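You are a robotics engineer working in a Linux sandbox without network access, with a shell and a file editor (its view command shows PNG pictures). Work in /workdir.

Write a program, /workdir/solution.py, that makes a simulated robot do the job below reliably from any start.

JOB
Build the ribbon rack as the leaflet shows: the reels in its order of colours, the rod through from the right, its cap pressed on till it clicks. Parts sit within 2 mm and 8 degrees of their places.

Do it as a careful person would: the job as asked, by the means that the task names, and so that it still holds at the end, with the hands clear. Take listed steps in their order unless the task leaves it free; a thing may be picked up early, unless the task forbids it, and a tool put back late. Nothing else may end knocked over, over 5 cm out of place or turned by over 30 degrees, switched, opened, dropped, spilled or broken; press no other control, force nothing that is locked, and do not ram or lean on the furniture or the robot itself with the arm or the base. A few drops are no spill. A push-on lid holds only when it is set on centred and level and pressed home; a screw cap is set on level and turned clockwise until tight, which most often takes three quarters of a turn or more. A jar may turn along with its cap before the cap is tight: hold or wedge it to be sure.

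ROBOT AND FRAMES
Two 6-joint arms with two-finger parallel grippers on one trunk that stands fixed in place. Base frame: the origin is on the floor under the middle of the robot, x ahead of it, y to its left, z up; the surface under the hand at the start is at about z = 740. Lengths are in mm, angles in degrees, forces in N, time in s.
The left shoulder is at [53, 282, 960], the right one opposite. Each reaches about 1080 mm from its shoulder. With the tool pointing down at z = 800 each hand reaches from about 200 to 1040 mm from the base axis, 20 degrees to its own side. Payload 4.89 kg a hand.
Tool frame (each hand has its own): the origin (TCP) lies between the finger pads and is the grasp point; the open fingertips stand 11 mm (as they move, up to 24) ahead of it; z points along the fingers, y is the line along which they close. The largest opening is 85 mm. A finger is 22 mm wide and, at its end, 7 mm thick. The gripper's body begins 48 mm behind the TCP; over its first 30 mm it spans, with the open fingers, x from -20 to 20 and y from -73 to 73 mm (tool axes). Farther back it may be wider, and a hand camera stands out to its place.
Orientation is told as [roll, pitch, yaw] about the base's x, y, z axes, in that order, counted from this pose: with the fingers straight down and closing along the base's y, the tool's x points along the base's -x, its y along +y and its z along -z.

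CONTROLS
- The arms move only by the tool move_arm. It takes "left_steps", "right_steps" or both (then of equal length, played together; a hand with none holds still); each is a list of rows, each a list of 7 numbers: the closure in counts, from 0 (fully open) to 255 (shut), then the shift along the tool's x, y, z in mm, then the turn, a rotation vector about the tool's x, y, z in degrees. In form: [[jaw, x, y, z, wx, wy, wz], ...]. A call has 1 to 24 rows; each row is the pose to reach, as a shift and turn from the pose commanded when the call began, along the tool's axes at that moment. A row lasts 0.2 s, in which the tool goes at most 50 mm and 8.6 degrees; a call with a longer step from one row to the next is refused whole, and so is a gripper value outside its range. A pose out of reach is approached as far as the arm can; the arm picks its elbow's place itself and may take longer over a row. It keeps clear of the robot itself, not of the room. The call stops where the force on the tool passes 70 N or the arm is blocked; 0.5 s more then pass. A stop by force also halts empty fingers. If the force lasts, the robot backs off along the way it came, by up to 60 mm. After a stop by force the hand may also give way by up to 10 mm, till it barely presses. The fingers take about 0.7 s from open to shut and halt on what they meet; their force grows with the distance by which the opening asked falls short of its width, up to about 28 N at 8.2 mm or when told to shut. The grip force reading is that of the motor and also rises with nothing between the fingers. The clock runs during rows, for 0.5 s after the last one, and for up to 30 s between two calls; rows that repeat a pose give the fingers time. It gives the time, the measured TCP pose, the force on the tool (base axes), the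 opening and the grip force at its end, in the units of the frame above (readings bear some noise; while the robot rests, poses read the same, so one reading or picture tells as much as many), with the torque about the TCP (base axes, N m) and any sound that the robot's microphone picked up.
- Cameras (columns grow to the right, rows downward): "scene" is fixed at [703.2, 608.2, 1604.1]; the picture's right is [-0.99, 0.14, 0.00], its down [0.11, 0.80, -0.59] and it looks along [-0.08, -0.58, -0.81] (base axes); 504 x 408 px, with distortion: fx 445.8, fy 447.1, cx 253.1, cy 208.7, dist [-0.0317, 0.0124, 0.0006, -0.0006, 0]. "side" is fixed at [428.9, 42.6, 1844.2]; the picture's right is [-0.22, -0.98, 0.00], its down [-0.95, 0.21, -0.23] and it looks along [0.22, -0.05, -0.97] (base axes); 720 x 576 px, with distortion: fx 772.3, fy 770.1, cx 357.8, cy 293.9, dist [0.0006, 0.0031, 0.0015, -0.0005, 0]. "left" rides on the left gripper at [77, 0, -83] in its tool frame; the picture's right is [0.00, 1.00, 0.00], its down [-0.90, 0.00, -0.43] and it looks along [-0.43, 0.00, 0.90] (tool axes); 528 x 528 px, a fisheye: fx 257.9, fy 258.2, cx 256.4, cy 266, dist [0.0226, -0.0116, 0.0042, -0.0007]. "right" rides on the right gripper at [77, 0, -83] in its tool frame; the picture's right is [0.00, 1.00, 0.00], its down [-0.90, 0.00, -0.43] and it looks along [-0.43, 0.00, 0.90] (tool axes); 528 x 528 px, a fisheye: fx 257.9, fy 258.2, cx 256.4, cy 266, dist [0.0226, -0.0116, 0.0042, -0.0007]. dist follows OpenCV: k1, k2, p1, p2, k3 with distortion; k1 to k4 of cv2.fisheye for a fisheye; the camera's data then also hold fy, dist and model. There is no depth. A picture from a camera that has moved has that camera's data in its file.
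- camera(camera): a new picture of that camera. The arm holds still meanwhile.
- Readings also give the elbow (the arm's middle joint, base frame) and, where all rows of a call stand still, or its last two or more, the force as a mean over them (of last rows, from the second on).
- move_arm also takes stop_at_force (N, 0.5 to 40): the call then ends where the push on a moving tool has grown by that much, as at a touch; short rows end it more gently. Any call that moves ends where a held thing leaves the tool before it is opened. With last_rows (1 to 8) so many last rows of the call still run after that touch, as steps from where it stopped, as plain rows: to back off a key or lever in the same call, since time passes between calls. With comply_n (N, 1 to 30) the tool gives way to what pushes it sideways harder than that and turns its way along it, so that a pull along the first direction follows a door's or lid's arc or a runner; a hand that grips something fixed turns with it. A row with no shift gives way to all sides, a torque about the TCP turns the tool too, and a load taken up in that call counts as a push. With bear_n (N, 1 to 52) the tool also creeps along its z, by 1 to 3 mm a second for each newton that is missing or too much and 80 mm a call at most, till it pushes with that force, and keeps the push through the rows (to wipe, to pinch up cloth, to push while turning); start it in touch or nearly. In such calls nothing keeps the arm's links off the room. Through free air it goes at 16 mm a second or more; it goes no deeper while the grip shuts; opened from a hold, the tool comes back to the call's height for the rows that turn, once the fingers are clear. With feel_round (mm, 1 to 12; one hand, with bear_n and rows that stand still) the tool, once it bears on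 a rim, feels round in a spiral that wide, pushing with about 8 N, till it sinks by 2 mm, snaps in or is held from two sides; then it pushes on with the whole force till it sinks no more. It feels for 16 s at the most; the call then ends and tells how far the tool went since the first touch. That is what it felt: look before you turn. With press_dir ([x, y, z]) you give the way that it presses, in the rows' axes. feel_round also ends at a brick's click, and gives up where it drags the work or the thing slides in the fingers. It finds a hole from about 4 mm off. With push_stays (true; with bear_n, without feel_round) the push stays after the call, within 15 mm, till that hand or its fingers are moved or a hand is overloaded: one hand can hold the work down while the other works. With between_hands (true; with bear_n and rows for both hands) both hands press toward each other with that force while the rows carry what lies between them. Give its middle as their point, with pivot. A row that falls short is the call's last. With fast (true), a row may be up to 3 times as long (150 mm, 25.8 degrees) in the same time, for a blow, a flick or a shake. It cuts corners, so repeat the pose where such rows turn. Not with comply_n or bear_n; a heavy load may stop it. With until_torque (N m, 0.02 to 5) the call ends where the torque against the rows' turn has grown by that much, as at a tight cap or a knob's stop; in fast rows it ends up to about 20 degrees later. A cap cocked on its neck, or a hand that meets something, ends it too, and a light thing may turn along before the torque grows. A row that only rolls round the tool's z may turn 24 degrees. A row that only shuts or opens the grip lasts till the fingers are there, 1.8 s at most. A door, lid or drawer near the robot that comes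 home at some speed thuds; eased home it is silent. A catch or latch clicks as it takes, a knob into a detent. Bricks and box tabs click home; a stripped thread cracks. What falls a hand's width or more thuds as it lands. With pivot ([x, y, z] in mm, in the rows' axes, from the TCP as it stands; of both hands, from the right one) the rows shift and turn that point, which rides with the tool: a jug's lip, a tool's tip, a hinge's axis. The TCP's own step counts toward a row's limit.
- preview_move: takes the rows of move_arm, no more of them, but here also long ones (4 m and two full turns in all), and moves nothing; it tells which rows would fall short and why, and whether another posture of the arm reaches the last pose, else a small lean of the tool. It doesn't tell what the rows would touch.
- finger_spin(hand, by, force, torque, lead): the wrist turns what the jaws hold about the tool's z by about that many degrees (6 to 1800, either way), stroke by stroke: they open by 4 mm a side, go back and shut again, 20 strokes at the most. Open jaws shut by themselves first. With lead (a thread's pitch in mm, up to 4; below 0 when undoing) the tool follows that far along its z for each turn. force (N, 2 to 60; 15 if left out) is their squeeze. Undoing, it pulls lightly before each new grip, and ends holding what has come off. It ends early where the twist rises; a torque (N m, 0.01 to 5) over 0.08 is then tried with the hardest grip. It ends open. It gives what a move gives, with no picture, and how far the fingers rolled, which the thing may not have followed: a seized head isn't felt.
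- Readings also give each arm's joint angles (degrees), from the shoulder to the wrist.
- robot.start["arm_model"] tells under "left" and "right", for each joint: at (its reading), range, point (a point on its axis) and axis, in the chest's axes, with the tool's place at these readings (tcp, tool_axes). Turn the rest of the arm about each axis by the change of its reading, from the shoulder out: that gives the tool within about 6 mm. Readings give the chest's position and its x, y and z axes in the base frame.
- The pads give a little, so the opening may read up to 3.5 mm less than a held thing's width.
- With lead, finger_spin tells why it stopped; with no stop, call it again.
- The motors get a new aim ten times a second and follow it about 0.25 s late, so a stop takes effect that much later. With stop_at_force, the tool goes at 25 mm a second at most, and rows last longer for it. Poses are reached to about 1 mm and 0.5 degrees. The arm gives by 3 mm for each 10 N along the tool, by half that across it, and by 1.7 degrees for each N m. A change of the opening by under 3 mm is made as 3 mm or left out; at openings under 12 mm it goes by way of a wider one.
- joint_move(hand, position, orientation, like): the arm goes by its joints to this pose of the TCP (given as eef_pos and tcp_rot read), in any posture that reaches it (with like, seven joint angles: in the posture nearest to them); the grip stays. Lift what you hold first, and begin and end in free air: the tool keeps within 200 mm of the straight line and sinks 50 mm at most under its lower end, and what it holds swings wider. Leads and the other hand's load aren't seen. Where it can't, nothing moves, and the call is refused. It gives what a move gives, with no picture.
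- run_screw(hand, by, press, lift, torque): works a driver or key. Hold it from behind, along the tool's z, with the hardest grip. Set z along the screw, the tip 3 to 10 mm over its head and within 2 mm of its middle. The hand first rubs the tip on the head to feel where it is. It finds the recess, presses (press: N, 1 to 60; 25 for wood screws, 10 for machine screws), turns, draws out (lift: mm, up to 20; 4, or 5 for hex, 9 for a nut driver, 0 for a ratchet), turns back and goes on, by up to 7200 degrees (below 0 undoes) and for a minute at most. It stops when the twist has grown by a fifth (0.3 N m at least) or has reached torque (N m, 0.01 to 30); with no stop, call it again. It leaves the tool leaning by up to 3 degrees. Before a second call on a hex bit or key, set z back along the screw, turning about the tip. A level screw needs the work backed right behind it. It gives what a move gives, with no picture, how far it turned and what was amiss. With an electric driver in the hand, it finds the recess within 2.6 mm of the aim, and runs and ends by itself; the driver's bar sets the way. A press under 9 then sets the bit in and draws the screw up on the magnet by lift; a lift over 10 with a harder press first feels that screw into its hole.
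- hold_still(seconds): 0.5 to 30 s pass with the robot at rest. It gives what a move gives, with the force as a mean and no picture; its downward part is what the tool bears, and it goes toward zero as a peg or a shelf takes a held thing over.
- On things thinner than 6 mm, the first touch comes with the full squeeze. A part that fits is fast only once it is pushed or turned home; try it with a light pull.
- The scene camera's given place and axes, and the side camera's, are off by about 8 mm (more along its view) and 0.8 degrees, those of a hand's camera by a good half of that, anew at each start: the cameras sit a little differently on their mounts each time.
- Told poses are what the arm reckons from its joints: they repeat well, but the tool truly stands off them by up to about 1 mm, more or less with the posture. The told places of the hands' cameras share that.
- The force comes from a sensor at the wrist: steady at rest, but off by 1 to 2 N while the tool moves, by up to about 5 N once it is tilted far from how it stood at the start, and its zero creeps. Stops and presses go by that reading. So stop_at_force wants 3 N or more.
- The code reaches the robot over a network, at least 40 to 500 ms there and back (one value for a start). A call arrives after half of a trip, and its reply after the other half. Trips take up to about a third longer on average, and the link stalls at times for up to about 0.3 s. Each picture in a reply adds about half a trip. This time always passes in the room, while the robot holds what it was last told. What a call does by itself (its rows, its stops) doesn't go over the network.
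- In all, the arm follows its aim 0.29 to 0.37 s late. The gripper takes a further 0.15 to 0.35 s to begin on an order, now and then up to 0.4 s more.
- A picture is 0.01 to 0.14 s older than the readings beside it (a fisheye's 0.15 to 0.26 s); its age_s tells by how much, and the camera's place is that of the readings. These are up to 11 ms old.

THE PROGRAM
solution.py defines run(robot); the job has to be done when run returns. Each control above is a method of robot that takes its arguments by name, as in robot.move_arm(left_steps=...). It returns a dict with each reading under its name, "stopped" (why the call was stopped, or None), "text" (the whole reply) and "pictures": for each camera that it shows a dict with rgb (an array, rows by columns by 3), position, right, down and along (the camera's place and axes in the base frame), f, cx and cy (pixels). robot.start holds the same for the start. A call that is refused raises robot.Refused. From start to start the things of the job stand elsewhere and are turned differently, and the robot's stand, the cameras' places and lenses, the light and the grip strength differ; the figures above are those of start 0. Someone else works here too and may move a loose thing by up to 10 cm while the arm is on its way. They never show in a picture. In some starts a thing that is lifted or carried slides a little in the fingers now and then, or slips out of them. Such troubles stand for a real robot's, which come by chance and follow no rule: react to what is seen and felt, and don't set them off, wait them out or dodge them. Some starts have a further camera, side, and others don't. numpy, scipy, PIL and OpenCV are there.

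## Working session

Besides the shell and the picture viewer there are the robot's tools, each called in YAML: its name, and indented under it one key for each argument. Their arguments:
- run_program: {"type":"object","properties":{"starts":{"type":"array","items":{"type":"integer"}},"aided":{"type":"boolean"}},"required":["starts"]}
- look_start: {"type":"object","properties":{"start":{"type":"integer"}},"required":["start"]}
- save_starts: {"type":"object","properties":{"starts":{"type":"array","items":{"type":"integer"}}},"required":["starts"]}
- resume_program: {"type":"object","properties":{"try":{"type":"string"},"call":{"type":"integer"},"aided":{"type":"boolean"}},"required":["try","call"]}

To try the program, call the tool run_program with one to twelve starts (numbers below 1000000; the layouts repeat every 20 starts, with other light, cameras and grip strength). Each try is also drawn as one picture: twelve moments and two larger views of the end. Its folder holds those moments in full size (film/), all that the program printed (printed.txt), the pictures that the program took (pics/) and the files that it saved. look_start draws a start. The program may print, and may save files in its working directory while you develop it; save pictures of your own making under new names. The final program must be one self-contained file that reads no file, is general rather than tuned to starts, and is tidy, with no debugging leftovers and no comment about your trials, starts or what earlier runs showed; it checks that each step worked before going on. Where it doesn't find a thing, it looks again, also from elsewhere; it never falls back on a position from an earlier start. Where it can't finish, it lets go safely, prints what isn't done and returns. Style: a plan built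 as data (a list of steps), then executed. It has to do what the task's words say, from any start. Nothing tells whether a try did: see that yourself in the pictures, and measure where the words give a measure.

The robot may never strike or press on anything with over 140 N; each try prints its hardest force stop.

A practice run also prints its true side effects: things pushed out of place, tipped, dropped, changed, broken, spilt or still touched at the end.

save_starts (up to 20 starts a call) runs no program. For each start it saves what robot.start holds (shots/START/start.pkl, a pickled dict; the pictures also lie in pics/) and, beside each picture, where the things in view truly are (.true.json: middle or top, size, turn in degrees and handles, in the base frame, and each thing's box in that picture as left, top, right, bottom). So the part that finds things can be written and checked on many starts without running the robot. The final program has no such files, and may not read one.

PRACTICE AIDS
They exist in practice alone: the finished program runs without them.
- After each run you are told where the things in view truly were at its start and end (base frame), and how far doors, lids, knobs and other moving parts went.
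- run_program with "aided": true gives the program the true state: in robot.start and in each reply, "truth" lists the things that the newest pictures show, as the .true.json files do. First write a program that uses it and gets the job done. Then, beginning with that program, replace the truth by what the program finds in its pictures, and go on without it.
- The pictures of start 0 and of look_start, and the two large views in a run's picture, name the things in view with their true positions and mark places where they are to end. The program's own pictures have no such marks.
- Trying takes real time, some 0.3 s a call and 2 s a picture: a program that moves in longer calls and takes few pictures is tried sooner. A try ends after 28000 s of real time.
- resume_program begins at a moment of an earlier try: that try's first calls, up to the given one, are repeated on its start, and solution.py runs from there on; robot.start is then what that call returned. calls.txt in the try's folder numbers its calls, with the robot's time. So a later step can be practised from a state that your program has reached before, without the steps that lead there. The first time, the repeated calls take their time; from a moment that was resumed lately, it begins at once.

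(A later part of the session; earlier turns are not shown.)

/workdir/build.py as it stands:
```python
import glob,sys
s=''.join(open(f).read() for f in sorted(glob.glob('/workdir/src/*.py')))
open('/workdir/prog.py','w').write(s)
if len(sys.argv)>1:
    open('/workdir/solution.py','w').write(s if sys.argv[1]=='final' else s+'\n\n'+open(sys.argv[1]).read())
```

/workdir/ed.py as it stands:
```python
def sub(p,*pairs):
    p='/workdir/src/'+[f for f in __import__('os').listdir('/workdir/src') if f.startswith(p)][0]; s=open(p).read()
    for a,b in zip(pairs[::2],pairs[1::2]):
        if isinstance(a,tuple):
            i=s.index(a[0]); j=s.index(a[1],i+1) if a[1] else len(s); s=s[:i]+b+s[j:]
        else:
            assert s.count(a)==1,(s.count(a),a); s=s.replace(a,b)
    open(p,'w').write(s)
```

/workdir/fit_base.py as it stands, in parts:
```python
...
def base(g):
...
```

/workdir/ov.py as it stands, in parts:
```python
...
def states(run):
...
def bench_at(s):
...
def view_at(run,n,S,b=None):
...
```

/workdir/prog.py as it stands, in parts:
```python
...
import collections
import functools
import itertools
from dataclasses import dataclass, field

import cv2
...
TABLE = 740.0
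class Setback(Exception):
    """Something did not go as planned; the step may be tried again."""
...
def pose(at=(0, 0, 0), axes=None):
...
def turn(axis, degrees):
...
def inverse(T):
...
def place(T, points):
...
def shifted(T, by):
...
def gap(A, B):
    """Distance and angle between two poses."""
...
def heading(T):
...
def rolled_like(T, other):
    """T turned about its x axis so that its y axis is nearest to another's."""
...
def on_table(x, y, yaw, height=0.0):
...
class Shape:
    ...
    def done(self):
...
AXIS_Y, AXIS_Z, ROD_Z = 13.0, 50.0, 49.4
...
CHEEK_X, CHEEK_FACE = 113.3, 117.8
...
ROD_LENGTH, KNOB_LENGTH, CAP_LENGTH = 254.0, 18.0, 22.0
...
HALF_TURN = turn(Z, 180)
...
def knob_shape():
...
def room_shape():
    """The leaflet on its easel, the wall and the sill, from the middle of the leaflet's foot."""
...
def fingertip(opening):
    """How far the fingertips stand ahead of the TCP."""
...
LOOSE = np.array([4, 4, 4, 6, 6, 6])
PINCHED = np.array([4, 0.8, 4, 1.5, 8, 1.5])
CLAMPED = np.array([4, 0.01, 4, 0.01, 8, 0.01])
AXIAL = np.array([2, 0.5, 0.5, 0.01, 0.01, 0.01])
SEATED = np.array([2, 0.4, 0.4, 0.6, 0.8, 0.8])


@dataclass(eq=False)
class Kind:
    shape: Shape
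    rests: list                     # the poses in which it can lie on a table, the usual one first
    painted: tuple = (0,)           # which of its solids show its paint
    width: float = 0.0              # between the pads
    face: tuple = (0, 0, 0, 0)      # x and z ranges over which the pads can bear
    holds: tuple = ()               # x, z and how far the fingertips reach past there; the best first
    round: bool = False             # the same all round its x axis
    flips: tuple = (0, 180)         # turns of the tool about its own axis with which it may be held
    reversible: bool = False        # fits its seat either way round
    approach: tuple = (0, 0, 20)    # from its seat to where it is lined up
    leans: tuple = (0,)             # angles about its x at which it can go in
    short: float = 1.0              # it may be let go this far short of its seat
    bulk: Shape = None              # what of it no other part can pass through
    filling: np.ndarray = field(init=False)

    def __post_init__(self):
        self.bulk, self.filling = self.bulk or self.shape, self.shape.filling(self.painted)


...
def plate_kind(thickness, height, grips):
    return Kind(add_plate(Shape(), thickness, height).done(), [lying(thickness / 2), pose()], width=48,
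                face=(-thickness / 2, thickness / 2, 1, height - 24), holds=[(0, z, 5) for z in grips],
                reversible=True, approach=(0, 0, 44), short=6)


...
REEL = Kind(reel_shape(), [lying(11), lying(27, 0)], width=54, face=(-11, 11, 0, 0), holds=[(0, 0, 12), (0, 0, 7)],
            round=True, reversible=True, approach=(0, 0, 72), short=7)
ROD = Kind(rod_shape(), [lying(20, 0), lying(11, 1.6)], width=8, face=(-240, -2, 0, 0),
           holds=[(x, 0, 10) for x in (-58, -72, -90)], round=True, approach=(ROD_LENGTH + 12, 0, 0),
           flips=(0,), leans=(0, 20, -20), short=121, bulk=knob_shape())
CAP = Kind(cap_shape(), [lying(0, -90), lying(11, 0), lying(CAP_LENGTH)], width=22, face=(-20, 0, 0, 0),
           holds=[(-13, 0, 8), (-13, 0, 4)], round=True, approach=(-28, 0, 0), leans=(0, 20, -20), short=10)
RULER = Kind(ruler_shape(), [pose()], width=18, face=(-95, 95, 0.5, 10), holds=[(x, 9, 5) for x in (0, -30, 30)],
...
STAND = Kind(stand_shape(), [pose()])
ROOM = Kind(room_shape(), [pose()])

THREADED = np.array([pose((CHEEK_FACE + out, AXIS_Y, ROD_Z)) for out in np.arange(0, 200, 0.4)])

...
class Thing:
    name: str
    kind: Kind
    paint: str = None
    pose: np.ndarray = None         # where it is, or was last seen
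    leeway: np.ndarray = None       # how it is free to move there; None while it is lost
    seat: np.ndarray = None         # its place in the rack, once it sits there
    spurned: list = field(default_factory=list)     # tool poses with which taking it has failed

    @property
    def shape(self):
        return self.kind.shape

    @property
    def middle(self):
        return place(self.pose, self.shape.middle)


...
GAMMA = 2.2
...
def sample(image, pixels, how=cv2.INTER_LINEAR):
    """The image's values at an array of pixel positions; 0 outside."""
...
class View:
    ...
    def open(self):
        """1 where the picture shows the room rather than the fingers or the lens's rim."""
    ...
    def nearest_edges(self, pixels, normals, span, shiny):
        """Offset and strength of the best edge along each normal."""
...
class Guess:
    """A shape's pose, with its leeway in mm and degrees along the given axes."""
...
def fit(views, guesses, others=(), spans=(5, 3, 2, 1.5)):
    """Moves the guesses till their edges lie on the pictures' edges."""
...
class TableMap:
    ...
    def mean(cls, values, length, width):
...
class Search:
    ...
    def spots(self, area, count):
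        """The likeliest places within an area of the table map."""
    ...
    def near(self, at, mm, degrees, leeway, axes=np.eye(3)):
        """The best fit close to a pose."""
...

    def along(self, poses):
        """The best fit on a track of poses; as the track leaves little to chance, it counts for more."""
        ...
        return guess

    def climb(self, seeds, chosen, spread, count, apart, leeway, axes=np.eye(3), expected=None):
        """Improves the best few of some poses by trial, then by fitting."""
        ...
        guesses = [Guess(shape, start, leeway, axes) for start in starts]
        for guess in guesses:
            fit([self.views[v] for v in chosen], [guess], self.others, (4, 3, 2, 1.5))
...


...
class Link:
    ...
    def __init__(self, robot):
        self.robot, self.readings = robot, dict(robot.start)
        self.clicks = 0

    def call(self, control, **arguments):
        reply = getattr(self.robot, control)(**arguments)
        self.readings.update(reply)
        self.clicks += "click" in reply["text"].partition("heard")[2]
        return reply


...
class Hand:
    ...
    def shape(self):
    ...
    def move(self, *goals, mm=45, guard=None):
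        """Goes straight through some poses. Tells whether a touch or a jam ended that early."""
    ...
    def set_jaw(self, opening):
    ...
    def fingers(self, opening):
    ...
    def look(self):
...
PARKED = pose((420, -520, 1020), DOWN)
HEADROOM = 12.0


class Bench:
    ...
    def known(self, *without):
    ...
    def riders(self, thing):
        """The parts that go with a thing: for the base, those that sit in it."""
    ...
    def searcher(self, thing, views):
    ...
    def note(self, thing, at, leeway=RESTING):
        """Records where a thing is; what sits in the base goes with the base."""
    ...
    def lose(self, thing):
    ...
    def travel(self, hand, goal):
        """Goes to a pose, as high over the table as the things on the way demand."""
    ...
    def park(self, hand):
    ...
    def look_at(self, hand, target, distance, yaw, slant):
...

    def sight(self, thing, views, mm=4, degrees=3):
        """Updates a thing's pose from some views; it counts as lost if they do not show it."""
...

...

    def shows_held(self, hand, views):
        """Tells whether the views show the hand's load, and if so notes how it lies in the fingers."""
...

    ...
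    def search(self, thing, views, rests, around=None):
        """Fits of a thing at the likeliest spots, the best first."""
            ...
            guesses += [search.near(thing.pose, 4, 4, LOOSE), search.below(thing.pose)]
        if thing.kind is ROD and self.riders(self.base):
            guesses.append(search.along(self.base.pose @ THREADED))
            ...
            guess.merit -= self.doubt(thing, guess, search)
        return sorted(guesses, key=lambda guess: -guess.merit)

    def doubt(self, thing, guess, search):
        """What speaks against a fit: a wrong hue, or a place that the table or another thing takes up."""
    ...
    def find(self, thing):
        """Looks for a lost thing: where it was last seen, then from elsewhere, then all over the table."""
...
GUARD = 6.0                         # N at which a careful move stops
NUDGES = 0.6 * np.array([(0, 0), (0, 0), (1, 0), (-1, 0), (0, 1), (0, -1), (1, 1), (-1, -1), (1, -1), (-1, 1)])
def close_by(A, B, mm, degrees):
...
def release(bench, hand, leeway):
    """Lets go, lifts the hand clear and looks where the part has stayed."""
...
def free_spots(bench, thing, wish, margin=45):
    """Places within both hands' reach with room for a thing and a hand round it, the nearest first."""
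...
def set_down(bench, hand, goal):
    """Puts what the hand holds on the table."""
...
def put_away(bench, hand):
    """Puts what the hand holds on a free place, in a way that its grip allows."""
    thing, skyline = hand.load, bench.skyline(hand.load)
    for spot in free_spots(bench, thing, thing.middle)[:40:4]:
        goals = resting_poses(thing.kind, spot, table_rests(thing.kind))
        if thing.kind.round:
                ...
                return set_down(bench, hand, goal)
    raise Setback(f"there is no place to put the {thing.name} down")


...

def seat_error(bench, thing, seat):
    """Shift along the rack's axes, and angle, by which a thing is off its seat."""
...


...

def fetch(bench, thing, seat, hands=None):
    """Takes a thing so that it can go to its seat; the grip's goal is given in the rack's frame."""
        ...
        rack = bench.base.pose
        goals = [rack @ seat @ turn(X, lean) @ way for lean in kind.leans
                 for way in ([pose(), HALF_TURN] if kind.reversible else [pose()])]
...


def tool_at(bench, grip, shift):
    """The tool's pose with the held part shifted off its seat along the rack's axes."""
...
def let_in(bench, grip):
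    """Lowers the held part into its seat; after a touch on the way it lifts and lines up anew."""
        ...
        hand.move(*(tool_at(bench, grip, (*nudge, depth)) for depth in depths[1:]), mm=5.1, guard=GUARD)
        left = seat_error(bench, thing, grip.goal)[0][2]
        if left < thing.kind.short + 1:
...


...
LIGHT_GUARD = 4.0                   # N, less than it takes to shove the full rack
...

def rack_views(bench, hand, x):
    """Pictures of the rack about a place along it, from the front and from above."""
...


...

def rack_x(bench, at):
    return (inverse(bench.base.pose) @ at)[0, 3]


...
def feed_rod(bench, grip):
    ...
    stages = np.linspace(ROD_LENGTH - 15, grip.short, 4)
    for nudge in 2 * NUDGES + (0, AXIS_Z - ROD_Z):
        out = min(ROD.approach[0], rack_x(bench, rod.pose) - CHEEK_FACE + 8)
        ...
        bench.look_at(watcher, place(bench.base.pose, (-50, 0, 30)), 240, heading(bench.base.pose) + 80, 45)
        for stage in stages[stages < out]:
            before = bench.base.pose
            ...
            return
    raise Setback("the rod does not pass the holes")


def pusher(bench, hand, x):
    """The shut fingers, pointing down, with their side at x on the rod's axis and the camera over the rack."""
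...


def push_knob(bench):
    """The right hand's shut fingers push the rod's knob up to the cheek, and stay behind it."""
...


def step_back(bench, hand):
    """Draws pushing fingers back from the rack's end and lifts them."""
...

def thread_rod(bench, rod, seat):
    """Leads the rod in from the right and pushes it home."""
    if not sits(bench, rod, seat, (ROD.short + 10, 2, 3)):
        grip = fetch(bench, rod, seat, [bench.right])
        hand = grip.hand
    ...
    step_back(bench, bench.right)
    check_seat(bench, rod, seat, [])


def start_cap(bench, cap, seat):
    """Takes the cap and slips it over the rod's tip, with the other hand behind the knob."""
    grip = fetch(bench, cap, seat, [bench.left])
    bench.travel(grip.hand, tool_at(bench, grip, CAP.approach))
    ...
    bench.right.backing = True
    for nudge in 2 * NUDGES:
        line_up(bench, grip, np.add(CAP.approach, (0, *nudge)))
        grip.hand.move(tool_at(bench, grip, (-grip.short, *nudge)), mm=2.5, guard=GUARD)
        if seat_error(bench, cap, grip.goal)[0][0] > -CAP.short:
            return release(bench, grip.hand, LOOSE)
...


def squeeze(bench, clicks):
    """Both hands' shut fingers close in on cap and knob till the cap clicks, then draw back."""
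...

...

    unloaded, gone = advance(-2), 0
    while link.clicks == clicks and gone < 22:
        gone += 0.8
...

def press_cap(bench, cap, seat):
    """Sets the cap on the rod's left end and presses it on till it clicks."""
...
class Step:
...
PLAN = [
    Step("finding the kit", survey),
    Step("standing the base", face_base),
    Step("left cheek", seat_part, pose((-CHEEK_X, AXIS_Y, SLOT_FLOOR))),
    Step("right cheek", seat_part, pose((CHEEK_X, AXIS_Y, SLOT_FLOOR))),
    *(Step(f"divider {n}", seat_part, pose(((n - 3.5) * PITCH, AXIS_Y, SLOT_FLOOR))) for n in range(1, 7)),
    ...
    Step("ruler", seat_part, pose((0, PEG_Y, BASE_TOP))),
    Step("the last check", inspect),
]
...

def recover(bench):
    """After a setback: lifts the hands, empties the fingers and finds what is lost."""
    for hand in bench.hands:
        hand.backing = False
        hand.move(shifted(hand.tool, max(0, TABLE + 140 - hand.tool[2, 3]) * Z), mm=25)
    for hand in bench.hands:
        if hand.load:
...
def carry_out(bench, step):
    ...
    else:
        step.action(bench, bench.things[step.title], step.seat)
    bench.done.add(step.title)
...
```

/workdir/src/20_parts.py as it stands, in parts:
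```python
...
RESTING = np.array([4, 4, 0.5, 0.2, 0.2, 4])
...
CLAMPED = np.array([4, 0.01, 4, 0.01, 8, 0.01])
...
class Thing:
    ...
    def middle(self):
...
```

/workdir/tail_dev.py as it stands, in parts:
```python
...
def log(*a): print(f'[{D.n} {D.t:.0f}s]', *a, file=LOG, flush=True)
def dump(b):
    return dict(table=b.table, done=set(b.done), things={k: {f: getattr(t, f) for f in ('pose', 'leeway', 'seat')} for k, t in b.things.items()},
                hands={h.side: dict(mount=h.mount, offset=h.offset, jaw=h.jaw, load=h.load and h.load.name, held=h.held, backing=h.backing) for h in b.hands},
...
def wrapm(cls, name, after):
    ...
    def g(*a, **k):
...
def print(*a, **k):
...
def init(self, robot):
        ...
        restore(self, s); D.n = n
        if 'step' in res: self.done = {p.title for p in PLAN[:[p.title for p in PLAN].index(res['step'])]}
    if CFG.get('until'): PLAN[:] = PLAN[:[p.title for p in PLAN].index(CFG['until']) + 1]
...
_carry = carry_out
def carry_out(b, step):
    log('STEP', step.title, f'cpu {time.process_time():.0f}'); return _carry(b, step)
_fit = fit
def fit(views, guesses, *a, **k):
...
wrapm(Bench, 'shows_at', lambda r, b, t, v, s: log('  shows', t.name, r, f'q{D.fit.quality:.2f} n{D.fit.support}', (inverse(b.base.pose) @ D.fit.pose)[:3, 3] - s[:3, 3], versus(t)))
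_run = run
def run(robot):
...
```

View /workdir/v/a.png

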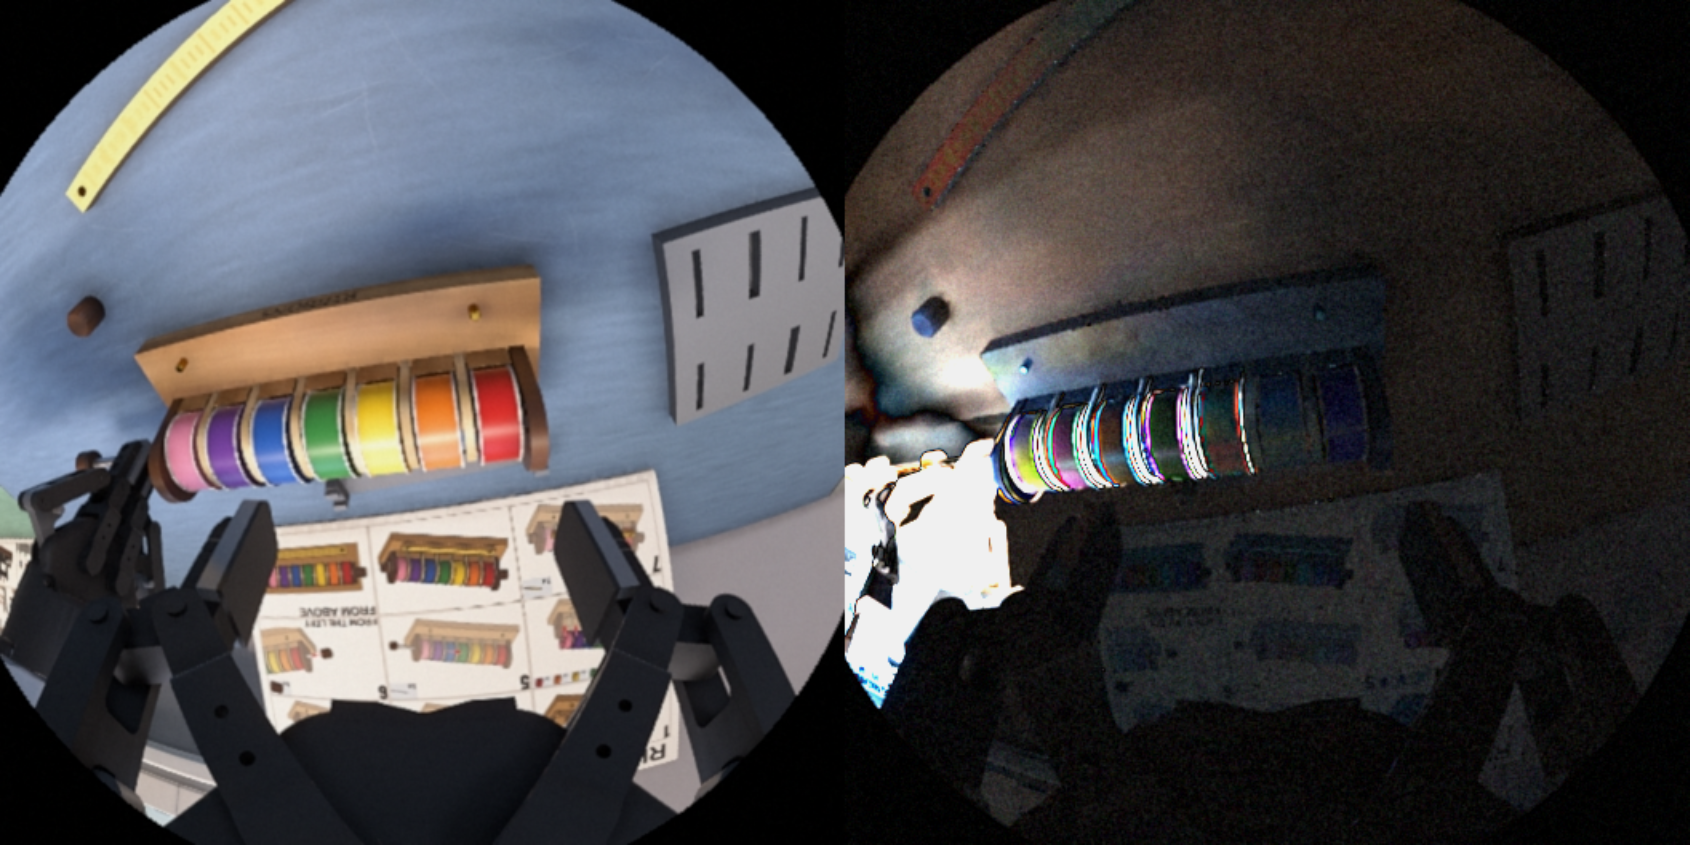

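```bash
cd /workdir && cat > /tmp/e3.py <<'EOF'
from ed import sub
sub('20',
('THREADED = np','@dataclass(eq=False)\nclass Thing'),'',
'AXIAL = np.array([2, 0.5, 0.5, 0.01, 0.01, 0.01])\n','',
'CLAMPED = np','SETTLED = np.array([1, 1, 0.5, 0.2, 0.2, 0.5])\nCLAMPED = np',
'''    bulk: Shape = None ''','''    track: tuple = (0,)             # how far along the rod from its seat it may be found
    play: float = 0.0               # and how far from it it still counts as seated
    bulk: Shape = None ''',
'reversible=True, approach=(0, 0, 44), short=6)','reversible=True, approach=(0, 0, 44), short=6, play=1)',
'approach=(0, 0, 72), short=7)','approach=(0, 0, 72), short=7, track=(0, -1.5, 1.5, -3, 3), play=2.5)',
'short=121, bulk=knob_shape())','short=121, track=range(0, 200, 3), bulk=knob_shape())',
'approach=(-28, 0, 0), leans=(0, 20, -20), short=10)','approach=(-28, 0, 0), leans=(0, 20, -20), short=10,\n           track=range(0, -16, -2))',
'''    seat: np.ndarray = None         # its place in the rack, once it sits there
''','''    home: np.ndarray = None         # its place in the rack, from when its turn has come
    seat: np.ndarray = None         # just how it sits there, once it does
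''',
'ROOM = Kind(room_shape(), [pose()])\n','ROOM = Kind(room_shape(), [pose()])\n\n')
sub('30',('    def along','    def climb'),'')
sub('40',"""        self.clicks += "click" in reply["text"].partition("heard")[2]""",
"""        self.clicked |= bool(re.search("heard.*(click|snap)", reply["text"]))""",
'self.clicks = 0','self.clicked = False')
sub('00','import itertools\n','import itertools\nimport re\n')
sub('50',
('    def sight','    def shows_held'),
'''    def refined(self, thing, views, at, leeway):
        """A fit of a thing from a pose that is close to the true one."""
        guess = Guess(thing.shape, at, leeway, self.base.pose[:3, :3])
        fit(views, [guess], [(t.shape, t.pose) for t in self.known(thing)], (3, 2, 1.5))
        return guess

    def sight(self, thing, views, mm=4, degrees=3):
        """Updates a thing's pose from some views; it counts as lost if they do not show it."""
        guess = self.searcher(thing, views).near(thing.pose, mm, degrees, thing.leeway)
        if not guess.likely:
            self.lose(thing)
            raise Setback(f"the {thing.name} is not where it was")
        self.note(thing, guess.pose, thing.leeway)
        if thing is self.base:
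            level = on_table(*guess.pose[:2, 3], heading(guess.pose))
            self.note(thing, self.refined(thing, views, level, SETTLED).pose)

    def in_rack(self, thing, views):
        """The best fit of a part at its place in the rack."""
        starts = (self.base.pose @ shifted(thing.home, x * X) for x in thing.kind.track)
        guess = max((self.refined(thing, views, at, SEATED) for at in starts), key=lambda guess: guess.quality)
        guess.merit, guess.leeway = guess.quality + 0.5, LOOSE
        return guess

    def shows_in_rack(self, thing, views):
        """Tells whether the views show a part at its place in the rack, and if so notes it there."""
        guess = self.in_rack(thing, views)
        if guess.quality > SHOWN:
            self.note(thing, guess.pose, LOOSE)
        return guess.quality > SHOWN

''',
('        if thing.kind is ROD and self.riders','        for guess in guesses:'),'',
'''        return sorted(guesses, key''','''        if thing.home is not None:
            guesses.append(self.in_rack(thing, views))
        return sorted(guesses, key''',
'HEADROOM = 12.0\n','HEADROOM = 12.0\nSHOWN = 0.55                        # share of a seated part\'s edges that have to match\n')
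sub('70',
('def seat_error','def fetch'),
'''def seat_error(bench, thing):
    """Shift along the rack's axes, and angle, by which a part is off its place."""
    now, home, kind = inverse(bench.base.pose) @ thing.pose, thing.home, thing.kind
    ways = [now, now @ HALF_TURN] if kind.reversible else [now]
    angle = min(gap(rolled_like(way, home) if kind.round else way, home)[1] for way in ways)
    return place(now, kind.shape.middle) - place(home, kind.shape.middle), angle


def sits(bench, thing, play=(0, 0, 0)):
    shift, angle = seat_error(bench, thing)
    return norm(np.maximum(np.abs(shift) - play - thing.kind.play * X, 0)) < 1.8 and angle < 7


''',
'def fetch(bench, thing, seat, hands=None):','def fetch(bench, thing, hands=None):',
'rack @ seat @ turn(X, lean)','rack @ thing.home @ turn(X, lean)',
'seat_error(bench, thing, grip.goal)[0][2]','seat_error(bench, thing)[0][2]')
sub('80',
('def rack_views','def rack_x'),
'''def hand_for(bench, x):
    return bench.right if x > 0 else bench.left


def rack_views(bench, x):
    """Pictures of the rack about a place along it, from the front and from above."""
    target, ahead = place(bench.base.pose, (x, AXIS_Y, AXIS_Z)), heading(bench.base.pose) + 90
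    views = [bench.look_at(hand_for(bench, x), target, 215, ahead + yaw, slant)
             for yaw, slant in ((x / 5, 50), (0, 8))]
    bench.sight(bench.base, views, 2, 1)
    return views


def is_seated(bench, thing, views):
    """Looks whether a part is in its seat, with more pictures where the given ones leave a doubt."""
    if not (views and bench.shows_in_rack(thing, views) and sits(bench, thing)):
        if not bench.shows_in_rack(thing, rack_views(bench, thing.home[0, 3])):
            bench.lose(thing)
    seated = thing.leeway is not None and sits(bench, thing)
    thing.seat = inverse(bench.base.pose) @ thing.pose if seated else None
    return seated


def check_seat(bench, thing, views=None):
    if not is_seated(bench, thing, views):
        bench.done.discard(thing.name)
        raise Setback(f"the {thing.name} does not sit in its place")


def seat_part(bench, thing):
    """Sets a cheek, a divider, a reel or the ruler into the base."""
    views = None
    if not sits(bench, thing):
        grip = fetch(bench, thing)
        let_in(bench, grip)
        thing.pose = bench.base.pose @ thing.home
        views = [release(bench, grip.hand, LOOSE)]
        bench.sight(bench.base, views, 2, 1)
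    check_seat(bench, thing, views)


def thirds(parts):
    """The middle of each third of the rack, and the parts that belong there."""
    return [(x, [part for part in parts if abs(part.home[0, 3] - x) < 41]) for x in (-80, 0, 80)]


def inspect(bench):
    """Looks the whole rack over; the step of a part that is amiss comes due again."""
    for x, parts in thirds(bench.riders(bench.base)):
        views = rack_views(bench, x)
        for part in parts:
            check_seat(bench, part, views)


''',
'for nudge in 2 * NUDGES + (0, AXIS_Z - ROD_Z):','for nudge in 2 * NUDGES:',
('        for stage in stages[','        else:\n            return\n    raise Setback("the rod does not pass'),
'''        aims, before = [tool_at(bench, grip, (stage, *nudge)) for stage in stages if stage < out], bench.base.pose
        for aim in aims:
            stopped = hand.move(aim, mm=5, guard=LIGHT_GUARD)
            bench.sight(bench.base, [watcher.look()], 5, 1)
            if stopped or not close_by(before, bench.base.pose, 3, 1):
                break
''',
('def pusher','def push_knob'),
'''def upright(bench, hand, x, z):
    """The tool pointing down over the rod's axis, with the camera toward the middle of the rack."""
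    outward = 1 if hand is bench.right else -1
    return bench.base.pose @ pose((x, AXIS_Y, z), np.diag([-outward, outward, -1.0]))


def pusher(bench, hand, x):
    """The tool's pose with the side of the shut fingers at x on the rod's axis."""
    return upright(bench, hand, x, AXIS_Z + fingertip(0) - 11) @ pose(-11 * X)


''',
'''def thread_rod(bench, rod, seat):''','''def thread_rod(bench, rod):''',
'sits(bench, rod, seat, (ROD','sits(bench, rod, (ROD',
'fetch(bench, rod, seat, ','fetch(bench, rod, ',
'check_seat(bench, rod, seat, [])','check_seat(bench, rod)',
'def start_cap(bench, cap, seat)','def start_cap(bench, cap)',
'fetch(bench, cap, seat, ','fetch(bench, cap, ',
'seat_error(bench, cap, grip.goal)','seat_error(bench, cap)',
'def squeeze(bench, clicks):','def squeeze(bench):',
'link.clicks == clicks and','not link.clicked and',
('def press_cap',None),
'''def press_cap(bench, cap):
    """Sets the cap on the rod's left end and presses it on till it clicks."""
    hand = bench.left
    if sits(bench, cap, (CAP.short + 3, 1, 1)):
        push_knob(bench)
        bench.right.backing = True
    else:
        start_cap(bench, cap)
    hand.set_jaw(0)
    bench.travel(hand, pusher(bench, hand, rack_x(bench, cap.pose) - CAP_LENGTH - 10))
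    hand.move(pusher(bench, hand, -CHEEK_FACE - CAP_LENGTH), mm=2.5, guard=3)
    squeeze(bench)
    bench.right.backing = False
    for pressing in bench.hands:
        step_back(bench, pressing)
    check_seat(bench, cap)
    if not hand.link.clicked:
        raise Setback("the cap has not clicked")


def slide_reel(bench, reel):
    """Takes a reel by its rim and slides it along the rod to the middle of its bay."""
    hand = hand_for(bench, reel.home[0, 3])
    height = AXIS_Z + fingertip(REEL.width) - 9
    tool = upright(bench, hand, rack_x(bench, reel.pose), height)
    hand.set_jaw(REEL.width + 12)
    bench.travel(hand, shifted(tool, 45 * Z))
    if not hand.move(tool, mm=5, guard=GUARD):
        hand.fingers(REEL.width - 3)
        hand.move(upright(bench, hand, reel.home[0, 3], height + 0.4), mm=1)
        hand.fingers(REEL.width + 10)
    hand.move(shifted(hand.tool, 45 * Z), mm=20)


def centre_reels(bench):
    """Brings back the reels that the rod has dragged along."""
    for x, reels in thirds([thing for thing in bench.things.values() if thing.kind is REEL]):
        for _ in range(4):
            views = rack_views(bench, x)
            astray = [r for r in reels if bench.shows_in_rack(r, views) and abs(seat_error(bench, r)[0][0]) > 1.3]
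            if not astray:
                break
            for reel in reversed(astray):
                slide_reel(bench, reel)
        else:
            raise Setback("the reels do not stay in the middle of their bays")


''')
sub('90',
'Step("the last check", inspect)','Step("centring the reels", centre_reels)',
'''        step.action(bench, bench.things[step.title], step.seat)''','''        bench.things[step.title].home = step.seat
        step.action(bench, bench.things[step.title])''')
EOF
python3 /tmp/e3.py && python3 - <<'EOF'
s=open('/workdir/tail_dev.py').read()
s=s.replace("for f in ('pose', 'leeway', 'seat')}","for f in ('pose', 'leeway', 'seat', 'home')}")
s=s.replace("""        if 'step' in res:""","""        for p in PLAN:
            if p.seat is not None and p.title in self.done: self.things[p.title].home = p.seat
        self.left.link.clicked = 'cap' in self.done
        if 'step' in res:""")
i=s.index("_fit = fit"); j=s.index("_run = run")
s=s[:i]+"""wrapm(Bench, 'in_rack', lambda g, b, t, v: log('  in_rack', t.name, len(v), f'q{g.quality:.2f} n{g.support}', place(inverse(b.base.pose) @ g.pose, t.shape.middle) - place(t.home, t.shape.middle)))
"""+s[j:]
open('/workdir/tail_dev.py','w').write(s)
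EOF
python3 build.py && python3 -m pyflakes prog.py; python3 build.py tail_dev.py; grep -n "seat\b" src/*.py | head -40
```

```text
src/00_head.py:4:cameras' pictures, taken with a grip that also suits its seat, measured in the
src/20_parts.py:158:    reversible: bool = False        # fits its seat either way round
src/20_parts.py:159:    approach: tuple = (0, 0, 20)    # from its seat to where it is lined up
src/20_parts.py:161:    short: float = 1.0              # it may be let go this far short of its seat
src/20_parts.py:162:    track: tuple = (0,)             # how far along the rod from its seat it may be found
src/20_parts.py:208:    seat: np.ndarray = None         # just how it sits there, once it does
src/50_bench.py:30:        return [t for t in self.things.values() if t.seat is not None and thing is self.base]
src/50_bench.py:37:                shape.add(part.shape, part.seat)
src/50_bench.py:48:            part.pose = at @ part.seat
src/50_bench.py:51:        thing.leeway = thing.seat = None
src/70_handling.py:49:                thing.seat, thing.spurned = None, []
src/70_handling.py:138:    """Takes a thing so that it can go to its seat; the grip's goal is given in the rack's frame."""
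src/70_handling.py:149:    raise Setback(f"no grip brings the {thing.name} to its seat")
src/70_handling.py:153:    """The tool's pose with the held part shifted off its seat along the rack's axes."""
src/70_handling.py:158:    """Measures part and base and corrects the hand, till the part stands at a shift from its seat."""
src/70_handling.py:173:    """Lowers the held part into its seat; after a touch on the way it lifts and lines up anew."""
src/70_handling.py:185:    raise Setback(f"the {thing.name} does not go into its seat")
src/80_steps.py:113:    """Looks whether a part is in its seat, with more pictures where the given ones leave a doubt."""
src/80_steps.py:118:    thing.seat = inverse(bench.base.pose) @ thing.pose if seated else None
src/80_steps.py:122:def check_seat(bench, thing, views=None):
src/80_steps.py:137:    check_seat(bench, thing, views)
src/80_steps.py:150:            check_seat(bench, part, views)
src/80_steps.py:234:    check_seat(bench, rod)
src/80_steps.py:283:    check_seat(bench, cap)
src/90_plan.py:8:    seat: np.ndarray = None         # the part's place in the rack
src/90_plan.py:42:    if step.seat is None:
src/90_plan.py:45:        bench.things[step.title].home = step.seat
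python3.13: No module named pyflakes
```

resume_program:
  try: "010_start60"
  call: 300
  aided: true

```text
start 60: the program ran to its end; ended at 1031 s after 111 calls; force stops 0; side effects: none; picture: runs/012_start60/film.png
truly, at the start (base frame, mm): rack base middle [714.0, -28.0, 758.0], turned -94.0 degrees; end cheek middle [757.0, 316.0, 784.0], turned -77.0 degrees; divider middle [658.0, 340.0, 778.0], turned -77.0 degrees; divider middle [669.0, 295.0, 778.0], turned -77.0 degrees; divider middle [690.0, 206.0, 778.0], turned -77.0 degrees; divider middle [746.0, 361.0, 778.0], turned -77.0 degrees; divider middle [767.0, 271.0, 778.0], turned -77.0 degrees; divider middle [778.0, 226.0, 778.0], turned -77.0 degrees; end cheek middle [680.0, 250.0, 784.0], turned -77.0 degrees; ribbon reel middle [622.0, -296.0, 751.0], turned 94.0 degrees; ribbon reel middle [822.0, -187.0, 751.0], turned 90.0 degrees; ribbon reel middle [708.0, -308.0, 751.0], turned 156.0 degrees; ribbon reel middle [722.0, -221.0, 751.0], turned -170.0 degrees; ribbon reel middle [883.0, -482.0, 751.0], turned -123.0 degrees; ribbon reel middle [916.0, -274.0, 751.0], turned 147.0 degrees; ribbon reel middle [683.0, -431.0, 751.0], turned 67.0 degrees
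truly, at the end (base frame, mm): rack base middle [714.0, -28.0, 758.0], turned -94.0 degrees; end cheek middle [719.0, -142.0, 787.0], turned -94.0 degrees; divider middle [724.0, -77.0, 781.0], turned -94.0 degrees; divider middle [726.0, -45.0, 781.0], turned -94.0 degrees; divider middle [733.0, 50.0, 781.0], turned -94.0 degrees; divider middle [722.0, -108.0, 781.0], turned -94.0 degrees; divider middle [728.0, -13.0, 781.0], turned -94.0 degrees; divider middle [731.0, 18.0, 781.0], turned -94.0 degrees; end cheek middle [735.0, 83.0, 787.0], turned -94.0 degrees; ribbon reel middle [734.0, 66.0, 790.0], turned -4.0 degrees; ribbon reel middle [732.0, 34.0, 790.0], turned -4.0 degrees; ribbon reel middle [730.0, 3.0, 790.0], turned 176.0 degrees; ribbon reel middle [727.0, -29.0, 789.0], turned -4.0 degrees; ribbon reel middle [725.0, -60.0, 790.0], turned 176.0 degrees; ribbon reel middle [723.0, -93.0, 790.0], turned 176.0 degrees; ribbon reel middle [720.0, -124.0, 790.0], turned -4.0 degrees
the rack is built
```

```bash
cd /workdir && cut -c1-170 runs/012_start60/log.txt | sed -n '4,200p'; export OMP_NUM_THREADS=1 OPENBLAS_NUM_THREADS=1; python3 tr.py 012 | cut -c1-200 | head -12
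```

```text
[304 739s]   sight rod m0.99 q0.28 n23 moved[-0.   0.1  0.1] 0.2deg cpu0.2 
[305 742s]   fingers right 0 -> 7.6
[311 755s]   held rod m1.11 q0.62 n132 moved[-0.  -0.1 -1.8] 0.2deg cpu0.5  w 7.6
[311 755s]   sight base m1.25 q0.72 n1129 moved[ 0.7 -0.1  0.3] 0.2deg cpu1.4 err[ 0.9  0.  -0.3]
[316 766s]   sight base m1.56 q0.82 n959 moved[-1.3  0.1  0.2] 0.2deg cpu0.6 err[-0.1  0.2 -0.4]
[318 771s]   sight base m1.54 q0.82 n963 moved[-0.1 -0.2  0.1] 0.3deg cpu0.6 err[-0.1  0.2 -0.4]
[320 776s]   sight base m1.45 q0.74 n865 moved[-0.  -0.2  0.1] 0.4deg cpu0.6 err[-0.2  0.1 -0.4]
[322 781s]   sight base m1.44 q0.76 n894 moved[ 0.2 -0.1 -0.1] 0.3deg cpu0.6 err[-0.1  0.2 -0.5]
[323 784s]   fingers right 14 -> 14.5
[334 815s]   sight base m1.32 q0.69 n1284 moved[0.5 0.4 0.4] 0.3deg cpu1.1 err[ 0.2  0.7 -0. ]
[334 815s]   in_rack rod 2 q0.73 n56 [ 1.1 -0.  -0. ]
[334 815s] STEP cap cpu 14
[334 815s]   grip cap left c6.5 t49/41 s0
[338 834s]   sight cap m2.05 q0.88 n43 moved[ 0.8  1.7 -0.1] 0.0deg cpu0.2 
[340 838s]   sight cap m1.75 q0.74 n25 moved[0.  0.2 0.3] 0.0deg cpu0.2 
[341 841s]   fingers left 0 -> 20.7
[347 860s]   held cap m1.77 q0.90 n18 moved[-0.3  0.   0.1] 0.7deg cpu0.2  w 20.7
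[347 860s]   sight base m1.42 q0.79 n553 moved[-1.  -0.2 -0.3] 0.1deg cpu0.6 err[-0.8  0.4 -0.1]
[350 869s]   fingers left 28 -> 28.3
[354 878s]   ! stopped in row 7 (left hand): the force on the tool changed by as much as w [] ('left', array([738.9, 123.4, 803.3]), array([-0.6,  1.3,  0.2]))
[355 879s]   !  [] ('left', array([739. , 125.8, 803.2]), array([-0.4,  0.2,  0.1])) ('right', array([ 714.7, -176.6,  801.7]), array([ 0.4,  1.8, -1.5]))
[356 881s]   !  [] ('left', array([739.3, 124.7, 803.5]), array([-0.9,  0.2,  0. ])) ('right', array([ 714.7, -176.6,  801.7]), array([ 0. ,  1.6, -1.8]))
[357 882s]   !  [] ('left', array([738.3, 124.3, 803.2]), array([-0.8,  0. ,  0.1])) ('right', array([ 715.1, -175.2,  801.8]), array([-0.1,  1.2, -2.2]))
[358 884s]   !  [] ('left', array([738.9, 123.4, 803.2]), array([-0.6,  0.7,  0.3])) ('right', array([ 715.1, -175.3,  801.8]), array([ 0.2,  0.9, -2.4]))
[359 885s]   !  [] ('left', array([738.8, 123.5, 803.2]), array([-0.1,  4.3, -0.2])) ('right', array([ 715.6, -174.9,  801.9]), array([-0.3, -2.6, -1.6]))
[360 886s]   !  [] ('left', array([739.3, 123.5, 803.2]), array([0.2, 6.3, 0.2])) ('right', array([ 715.6, -174.7,  801.9]), array([-0.2, -4.8, -1.7]))
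[361 888s]   !  [] ('left', array([738.9, 123.3, 803.2]), array([ 0.1,  7.1, -0.2])) ('right', array([ 715.6, -174.9,  801.9]), array([-0.3, -5.7, -1.4]))
[362 889s]   !  [] ('left', array([739.3, 123.3, 803.3]), array([0.3, 9.8, 0.1])) ('right', array([ 716. , -174.8,  802.1]), array([-0.9, -8.4, -1.6]))
[363 891s]   !  ['heard: snap'] ('left', array([739.3, 123.2, 803.7]), array([0.2, 9.8, 1. ])) ('right', array([ 715.6, -173.8,  802.1]), array([-0.5, -9.4, -1.2]))
[364 892s]   !  [] ('left', array([739.3, 131.1, 803.9]), array([ 0. , -0.3, -0.3])) ('right', array([ 714.5, -181.7,  802.1]), array([-0.3,  0.8, -1.2]))
[372 916s]   sight base m1.42 q0.78 n1471 moved[ 0.3 -0.2 -0.4] 0.2deg cpu1.2 err[-0.8  0.2 -0.3]
[372 916s]   in_rack cap 2 q0.74 n63 [-1.6  0.1  0.2]
[372 916s] STEP ruler cpu 19
[372 916s]   grip ruler right c2.4 t0/5 s5
[376 936s]   sight ruler m2.34 q1.00 n144 moved[ 0.3 -0.1  0.4] 0.1deg cpu0.2 
[378 940s]   sight ruler m2.23 q1.00 n112 moved[-0.2 -0.1  0.3] 0.1deg cpu0.2 
[379 943s]   fingers right 0 -> 17.9
[381 946s]   held ruler m1.49 q0.92 n81 moved[-0.5  0.3  0.7] 0.3deg cpu0.2  w 17.9
[381 946s]   sight base m0.95 q0.52 n260 moved[ 0.6 -0.7  0.1] 0.2deg cpu0.5 err[-0.4 -0.3 -0.1]
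[384 953s]   fingers right 24 -> 23.9
[386 956s]   sight base m1.05 q0.55 n382 moved[ 0.1 -0.1  0.1] 0.3deg cpu0.5 err[-0.5  0.   0.3]
[386 956s]   in_rack ruler 1 q0.99 n138 [1.  0.6 0.2]
[386 956s] STEP centring the reels cpu 26
[391 971s]   sight base m1.48 q0.79 n1894 moved[ 0.1  0.2 -0.5] 0.2deg cpu1.1 err[-0.4  0.  -0.2]
[391 971s]   in_rack red reel 2 q0.94 n125 [ 0.2 -0.1  0.3]
[391 971s]   in_rack orange reel 2 q0.88 n114 [ 0.  -0.1  0.3]
[395 980s]   sight base m1.44 q0.75 n1921 moved[ 0.3  0.4 -0.2] 0.3deg cpu1.1 err[-0.2  0.4 -0.1]
[395 980s]   in_rack yellow reel 2 q0.84 n93 [-0.   0.1  0.2]
[395 980s]   in_rack green reel 2 q0.79 n110 [-1.7 -0.  -0.2]
[395 980s]   in_rack blue reel 2 q0.92 n114 [-0.8 -0.2 -0. ]
[398 993s]   fingers left 51 -> 52.9
[400 997s]   fingers left 64 -> 64.4
[405 1008s]   sight base m1.46 q0.75 n1929 moved[ 0.1  0.1 -0.1] 0.2deg cpu1.0 err[-0.1  0.4 -0.1]
[405 1008s]   in_rack yellow reel 2 q0.91 n104 [-0.2  0.   0.2]
[405 1008s]   in_rack green reel 2 q0.97 n136 [ 0.5  0.1 -0.2]
[405 1008s]   in_rack blue reel 2 q0.93 n115 [-0.9  0.2  0.1]
[410 1024s]   sight base m1.39 q0.69 n1632 moved[ 0.2  0.1 -0. ] 0.2deg cpu1.1 err[ 0.   0.4 -0.1]
[410 1024s]   in_rack purple reel 2 q0.82 n105 [-0.  -0.   0.2]
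[410 1024s]   in_rack pink reel 2 q0.69 n90 [0.3 0.  0.1]
[411 1031s] PRINT the rack is built
[411 1031s] END cpu 33
300 [714. -28. 758.] -94.0 | +0.2/50 +0.5/50 -0.2/50 +0.1/50 -0.6/50 +0.6/50 -0.1/50 | +0.4/41 -0.4/41 -0.0/41 +0.2/41 +0.6/41 -0.3/41
{'name': 'rack base', 'centre': [714.0, -28.0, 758.0], 'size': [254.0, 106.0, 36.0], 'yaw': -94.0, 'tilt': 0, 'foot_top_z': [740.0, 776.0]}
319 [714. -28. 758.] -94.0 | +0.2/50 +0.5/50 -0.2/50 +0.1/49 -0.6/50 +0.6/50 -0.1/50 | +0.4/41 -0.4/41 -0.0/41 -0.8/41 -1.5/41 -1.3/41
321 [714. -28. 758.] -94.0 | +0.2/50 +0.5/50 -0.2/50 -1.9/49 -0.6/50 +0.6/50 -0.1/50 | +0.4/41 -0.4/41 -0.0/41 -1.8/41 +0.5/41 -0.3/41
328 [714. -28. 758.] -94.0 | +0.2/50 +0.5/50 -0.2/50 -1.9/49 -0.6/50 +0.6/50 -0.1/50 | +0.4/41 +0.6/41 -0.0/41 -1.8/41 +0.5/41 -0.3/41
354 [714. -28. 758.] -94.0 | +0.2/50 +0.5/50 -0.2/50 -1.9/49 -0.6/50 +0.6/50 -0.1/50 | +0.4/41 +0.6/41 -0.0/41 +0.2/41 +0.5/41 -0.3/41
399 [714. -28. 758.] -94.0 | +0.2/50 +0.5/50 -0.2/50 +0.1/50 -0.6/50 +0.6/50 -0.1/50 | +0.4/41 +0.6/41 -0.0/41 +0.2/41 +0.5/41 -0.3/41
400 [714. -28. 758.] -94.0 | +0.2/50 +0.5/50 -0.2/50 +0.1/49 -0.6/50 +0.6/50 -0.1/50 | +0.4/41 +0.6/41 -0.0/41 +0.2/41 +0.5/41 -0.3/41
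```

```bash
cd /workdir && cat > /tmp/e4.py <<'EOF'
from ed import sub
sub('30',
('    def nearest_edges','@dataclass\nclass Guess'),
'''    def edges_at(self, pixels, normals, span, shiny):
        """Offset and strength of the edges near some pixels; polished metal goes by tint where it can."""
        offset, contrast = nearest_edges(self.linear, pixels, normals, span)
        if shiny.any():
            tinted = nearest_edges(self.tints, pixels, normals, span)
            offset, contrast = np.where(shiny & (tinted[1] > 5), tinted, (offset, contrast))
        return offset, contrast


''',
'view.nearest_edges(','view.edges_at(',
'class View:','''def nearest_edges(image, pixels, normals, span):
    """Offset and strength of the best edge along each normal."""
    steps = np.arange(-span - 1, span + 1.01, 0.5)
    along = normals[:, ::-1] * (1, -1)
    line = pixels[:, None] + steps[:, None] * normals[:, None]
    lines = line + np.array([-1, 0, 1])[:, None, None, None] * along[:, None]
    profile = sample(image, lines, cv2.INTER_CUBIC).mean(0)
    seen = 255 * np.maximum(profile, 0) ** (1 / GAMMA)
    slope, strength = (norm(p[:, 2:] - p[:, :-2], axis=2) for p in (profile, seen))
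    peaks = (slope[:, 1:-1] >= slope[:, :-2]) & (slope[:, 1:-1] >= slope[:, 2:])
    merit = strength[:, 1:-1] * peaks * np.exp(-(steps[2:-2] / span) ** 2)
    rows, best = np.arange(len(pixels)), merit.argmax(1) + 1
    before, top, after = (slope[rows, best + k] for k in (-1, 0, 1))
    offset = steps[best + 1] + (before - after) / (4 * (before - 2 * top + after) - 1e-9)
    contrast = strength[rows, best] * 150 / (seen[rows, best + 1].mean(1) + 50)
    return np.clip(offset, -span, span), contrast * (merit.max(1) > 0)


class View:''')
EOF
python3 /tmp/e4.py; python3 build.py; ls *.py; nproc; cat > t_z.py <<'EOF'
from ov import *
for run,ns in (('012_start60',(302,304)),('010_start60',(330,334,336,373,375,377))):
  S=states(run)
  for n in ns:
    b,v=view_at(run,n,S); t=b.things['rod']; g=b.searcher(t,[v]).near(t.pose,4,3,RESTING); print(run,n,f'm{g.merit:.2f} q{g.quality:.2f} n{g.support}',place(g.pose,[(0,0,0),(-254,0,0)]).round(1).tolist())
for run,nss in (('012_start60',([308,310,311],)),('011_start60',([308,310,311],[314,316,317])),('010_start60',([308,310,311],[314,316,317],[452,454,455],[458,460,461]))):
  S=states(run)
  for ns in nss:
    b=bench_at(S[ns[-1]]); views=[view_at(run,n,S,b)[1] for n in ns]; t=b.things['rod']
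    g=b.searcher(t,views).near(t.pose,4,6,CLAMPED,b.right.tool[:3,:3]); print(run,ns,f'm{g.merit:.2f} q{g.quality:.2f} n{g.support}',place(inverse(b.right.tool)@g.pose,[(0,0,0),(-254,0,0)]).round(1).tolist(),place(b.right.held,[(0,0,0),(-254,0,0)]).round(1).tolist())
EOF
export OMP_NUM_THREADS=1 OPENBLAS_NUM_THREADS=1; python3 t_z.py; cat t_surv*.py | head -40
```

```text
build.py
dev.py
ed.py
fit2.py
fit3.py
fit_base.py
geo.py
lib0.py
mont.py
off.py
ov.py
prog.py
solution.py
t1.py
t2.py
t3.py
t_all.py
t_base.py
t_bias.py
t_col.py
t_grip.py
t_ik.py
t_neg.py
t_plan.py
t_rod.py
t_z.py
tail_dev.py
tail_survey.py
tr.py
2
012_start60 302 m1.69 q0.71 n72 [[833.8, -104.2, 759.8], [825.5, 149.7, 759.9]]
012_start60 304 m1.47 q0.69 n56 [[834.1, -104.0, 759.9], [825.9, 149.9, 759.9]]
010_start60 330 m1.44 q0.53 n47 [[462.3, 121.4, 751.0], [460.8, 375.3, 743.9]]
010_start60 334 m1.38 q0.41 n45 [[461.6, 122.0, 751.0], [464.7, 375.9, 744.0]]
010_start60 336 m1.28 q0.56 n47 [[461.8, 122.0, 751.4], [462.3, 375.9, 743.9]]
010_start60 373 m1.38 q0.43 n47 [[461.2, 123.1, 751.1], [458.8, 377.0, 744.0]]
010_start60 375 m1.47 q0.55 n61 [[461.6, 123.3, 751.4], [454.8, 377.1, 744.0]]
010_start60 377 m1.42 q0.65 n55 [[461.5, 123.5, 751.5], [456.6, 377.4, 744.0]]
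012_start60 [308, 310, 311] m1.20 q0.71 n150 [[-58.9, 0.2, 15.1], [195.1, 0.2, 16.2]] [[-58.5, 0.2, 15.2], [195.5, 0.2, 16.3]]
011_start60 [308, 310, 311] m1.19 q0.69 n153 [[-57.6, 0.4, 17.1], [196.3, -0.0, 21.8]] [[-57.6, 0.4, 17.1], [196.4, -0.0, 21.8]]
011_start60 [314, 316, 317] m1.15 q0.67 n151 [[-57.3, 0.4, 16.9], [196.7, -0.1, 21.1]] [[-57.3, 0.4, 17.0], [196.6, -0.1, 21.3]]
010_start60 [308, 310, 311] m1.13 q0.68 n152 [[-56.5, -1.6, 13.7], [197.5, -1.1, 14.2]] [[-58.6, -1.6, 14.9], [195.4, -1.1, 14.6]]
010_start60 [314, 316, 317] m1.10 q0.63 n143 [[-56.5, -1.8, 13.8], [197.5, -1.0, 15.0]] [[-57.7, -1.8, 14.9], [196.3, -1.0, 14.8]]
010_start60 [452, 454, 455] m1.23 q0.72 n161 [[-62.6, 0.4, 14.9], [190.8, 1.1, 32.0]] [[-62.6, 0.4, 15.0], [190.9, 1.0, 31.2]]
010_start60 [458, 460, 461] m1.22 q0.70 n156 [[-61.3, 0.1, 14.6], [192.2, 0.7, 31.7]] [[-61.4, 0.1, 15.0], [192.1, 0.7, 31.4]]cat: 't_surv*.py': No such file or directory
```

```bash
cd /workdir && cat > /tmp/e5.py <<'EOF'
from ed import sub
sub('00','import functools\n','import contextlib\nimport functools\n')
sub('40','''        reply = getattr(self.robot, control)(**arguments)
''','''        try:
            reply = getattr(self.robot, control)(**arguments)
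        except self.robot.Refused as refusal:
            raise Setback(f"the robot refused a call: {refusal}") from None
''')
sub('70','''    for spot in free_spots(bench, thing, thing.middle)[:40:4]:
''','''    spots = free_spots(bench, thing, thing.middle)
    for spot in spots[:40:4]:
''',
'''    raise Setback(f"there is no place to put the {thing.name} down")
''','''    lowest = place(thing.pose, thing.shape.corners)[:, 2].min()
    set_down(bench, hand, shifted(thing.pose, (*(spots[0] - thing.middle[:2]), TABLE - lowest)))
''',
'"""Puts what the hand holds on a free place, in a way that its grip allows."""','"""Puts what the hand holds on a free place: in a stable way if the grip allows one, else as it hangs."""')
sub('90',
('def recover','def carry_out'),
'''def free_hands(bench):
    for hand in bench.hands:
        hand.backing = False
        hand.move(shifted(hand.tool, max(0, TABLE + 140 - hand.tool[2, 3]) * Z), mm=25)
    for hand in bench.hands:
        if hand.load:
            put_away(bench, hand)


def recover(bench):
    """After a setback: lifts the hands, empties the fingers and finds what is lost."""
    free_hands(bench)
    if PLAN[0].title in bench.done:
        for thing in bench.things.values():
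            if thing.leeway is None:
                bench.find(thing)


def withdraw(bench):
    with contextlib.suppress(Setback):
        free_hands(bench)
    for hand in bench.hands:
        with contextlib.suppress(Setback):
            bench.park(hand)


''',
'''    for hand in bench.hands:
        hand.backing = False
        bench.park(hand)
''','''    withdraw(bench)
''')
EOF
python3 /tmp/e5.py; python3 build.py; echo '{}' > cfg.json; python3 build.py tail_dev.py
```

```text
(no output)
```

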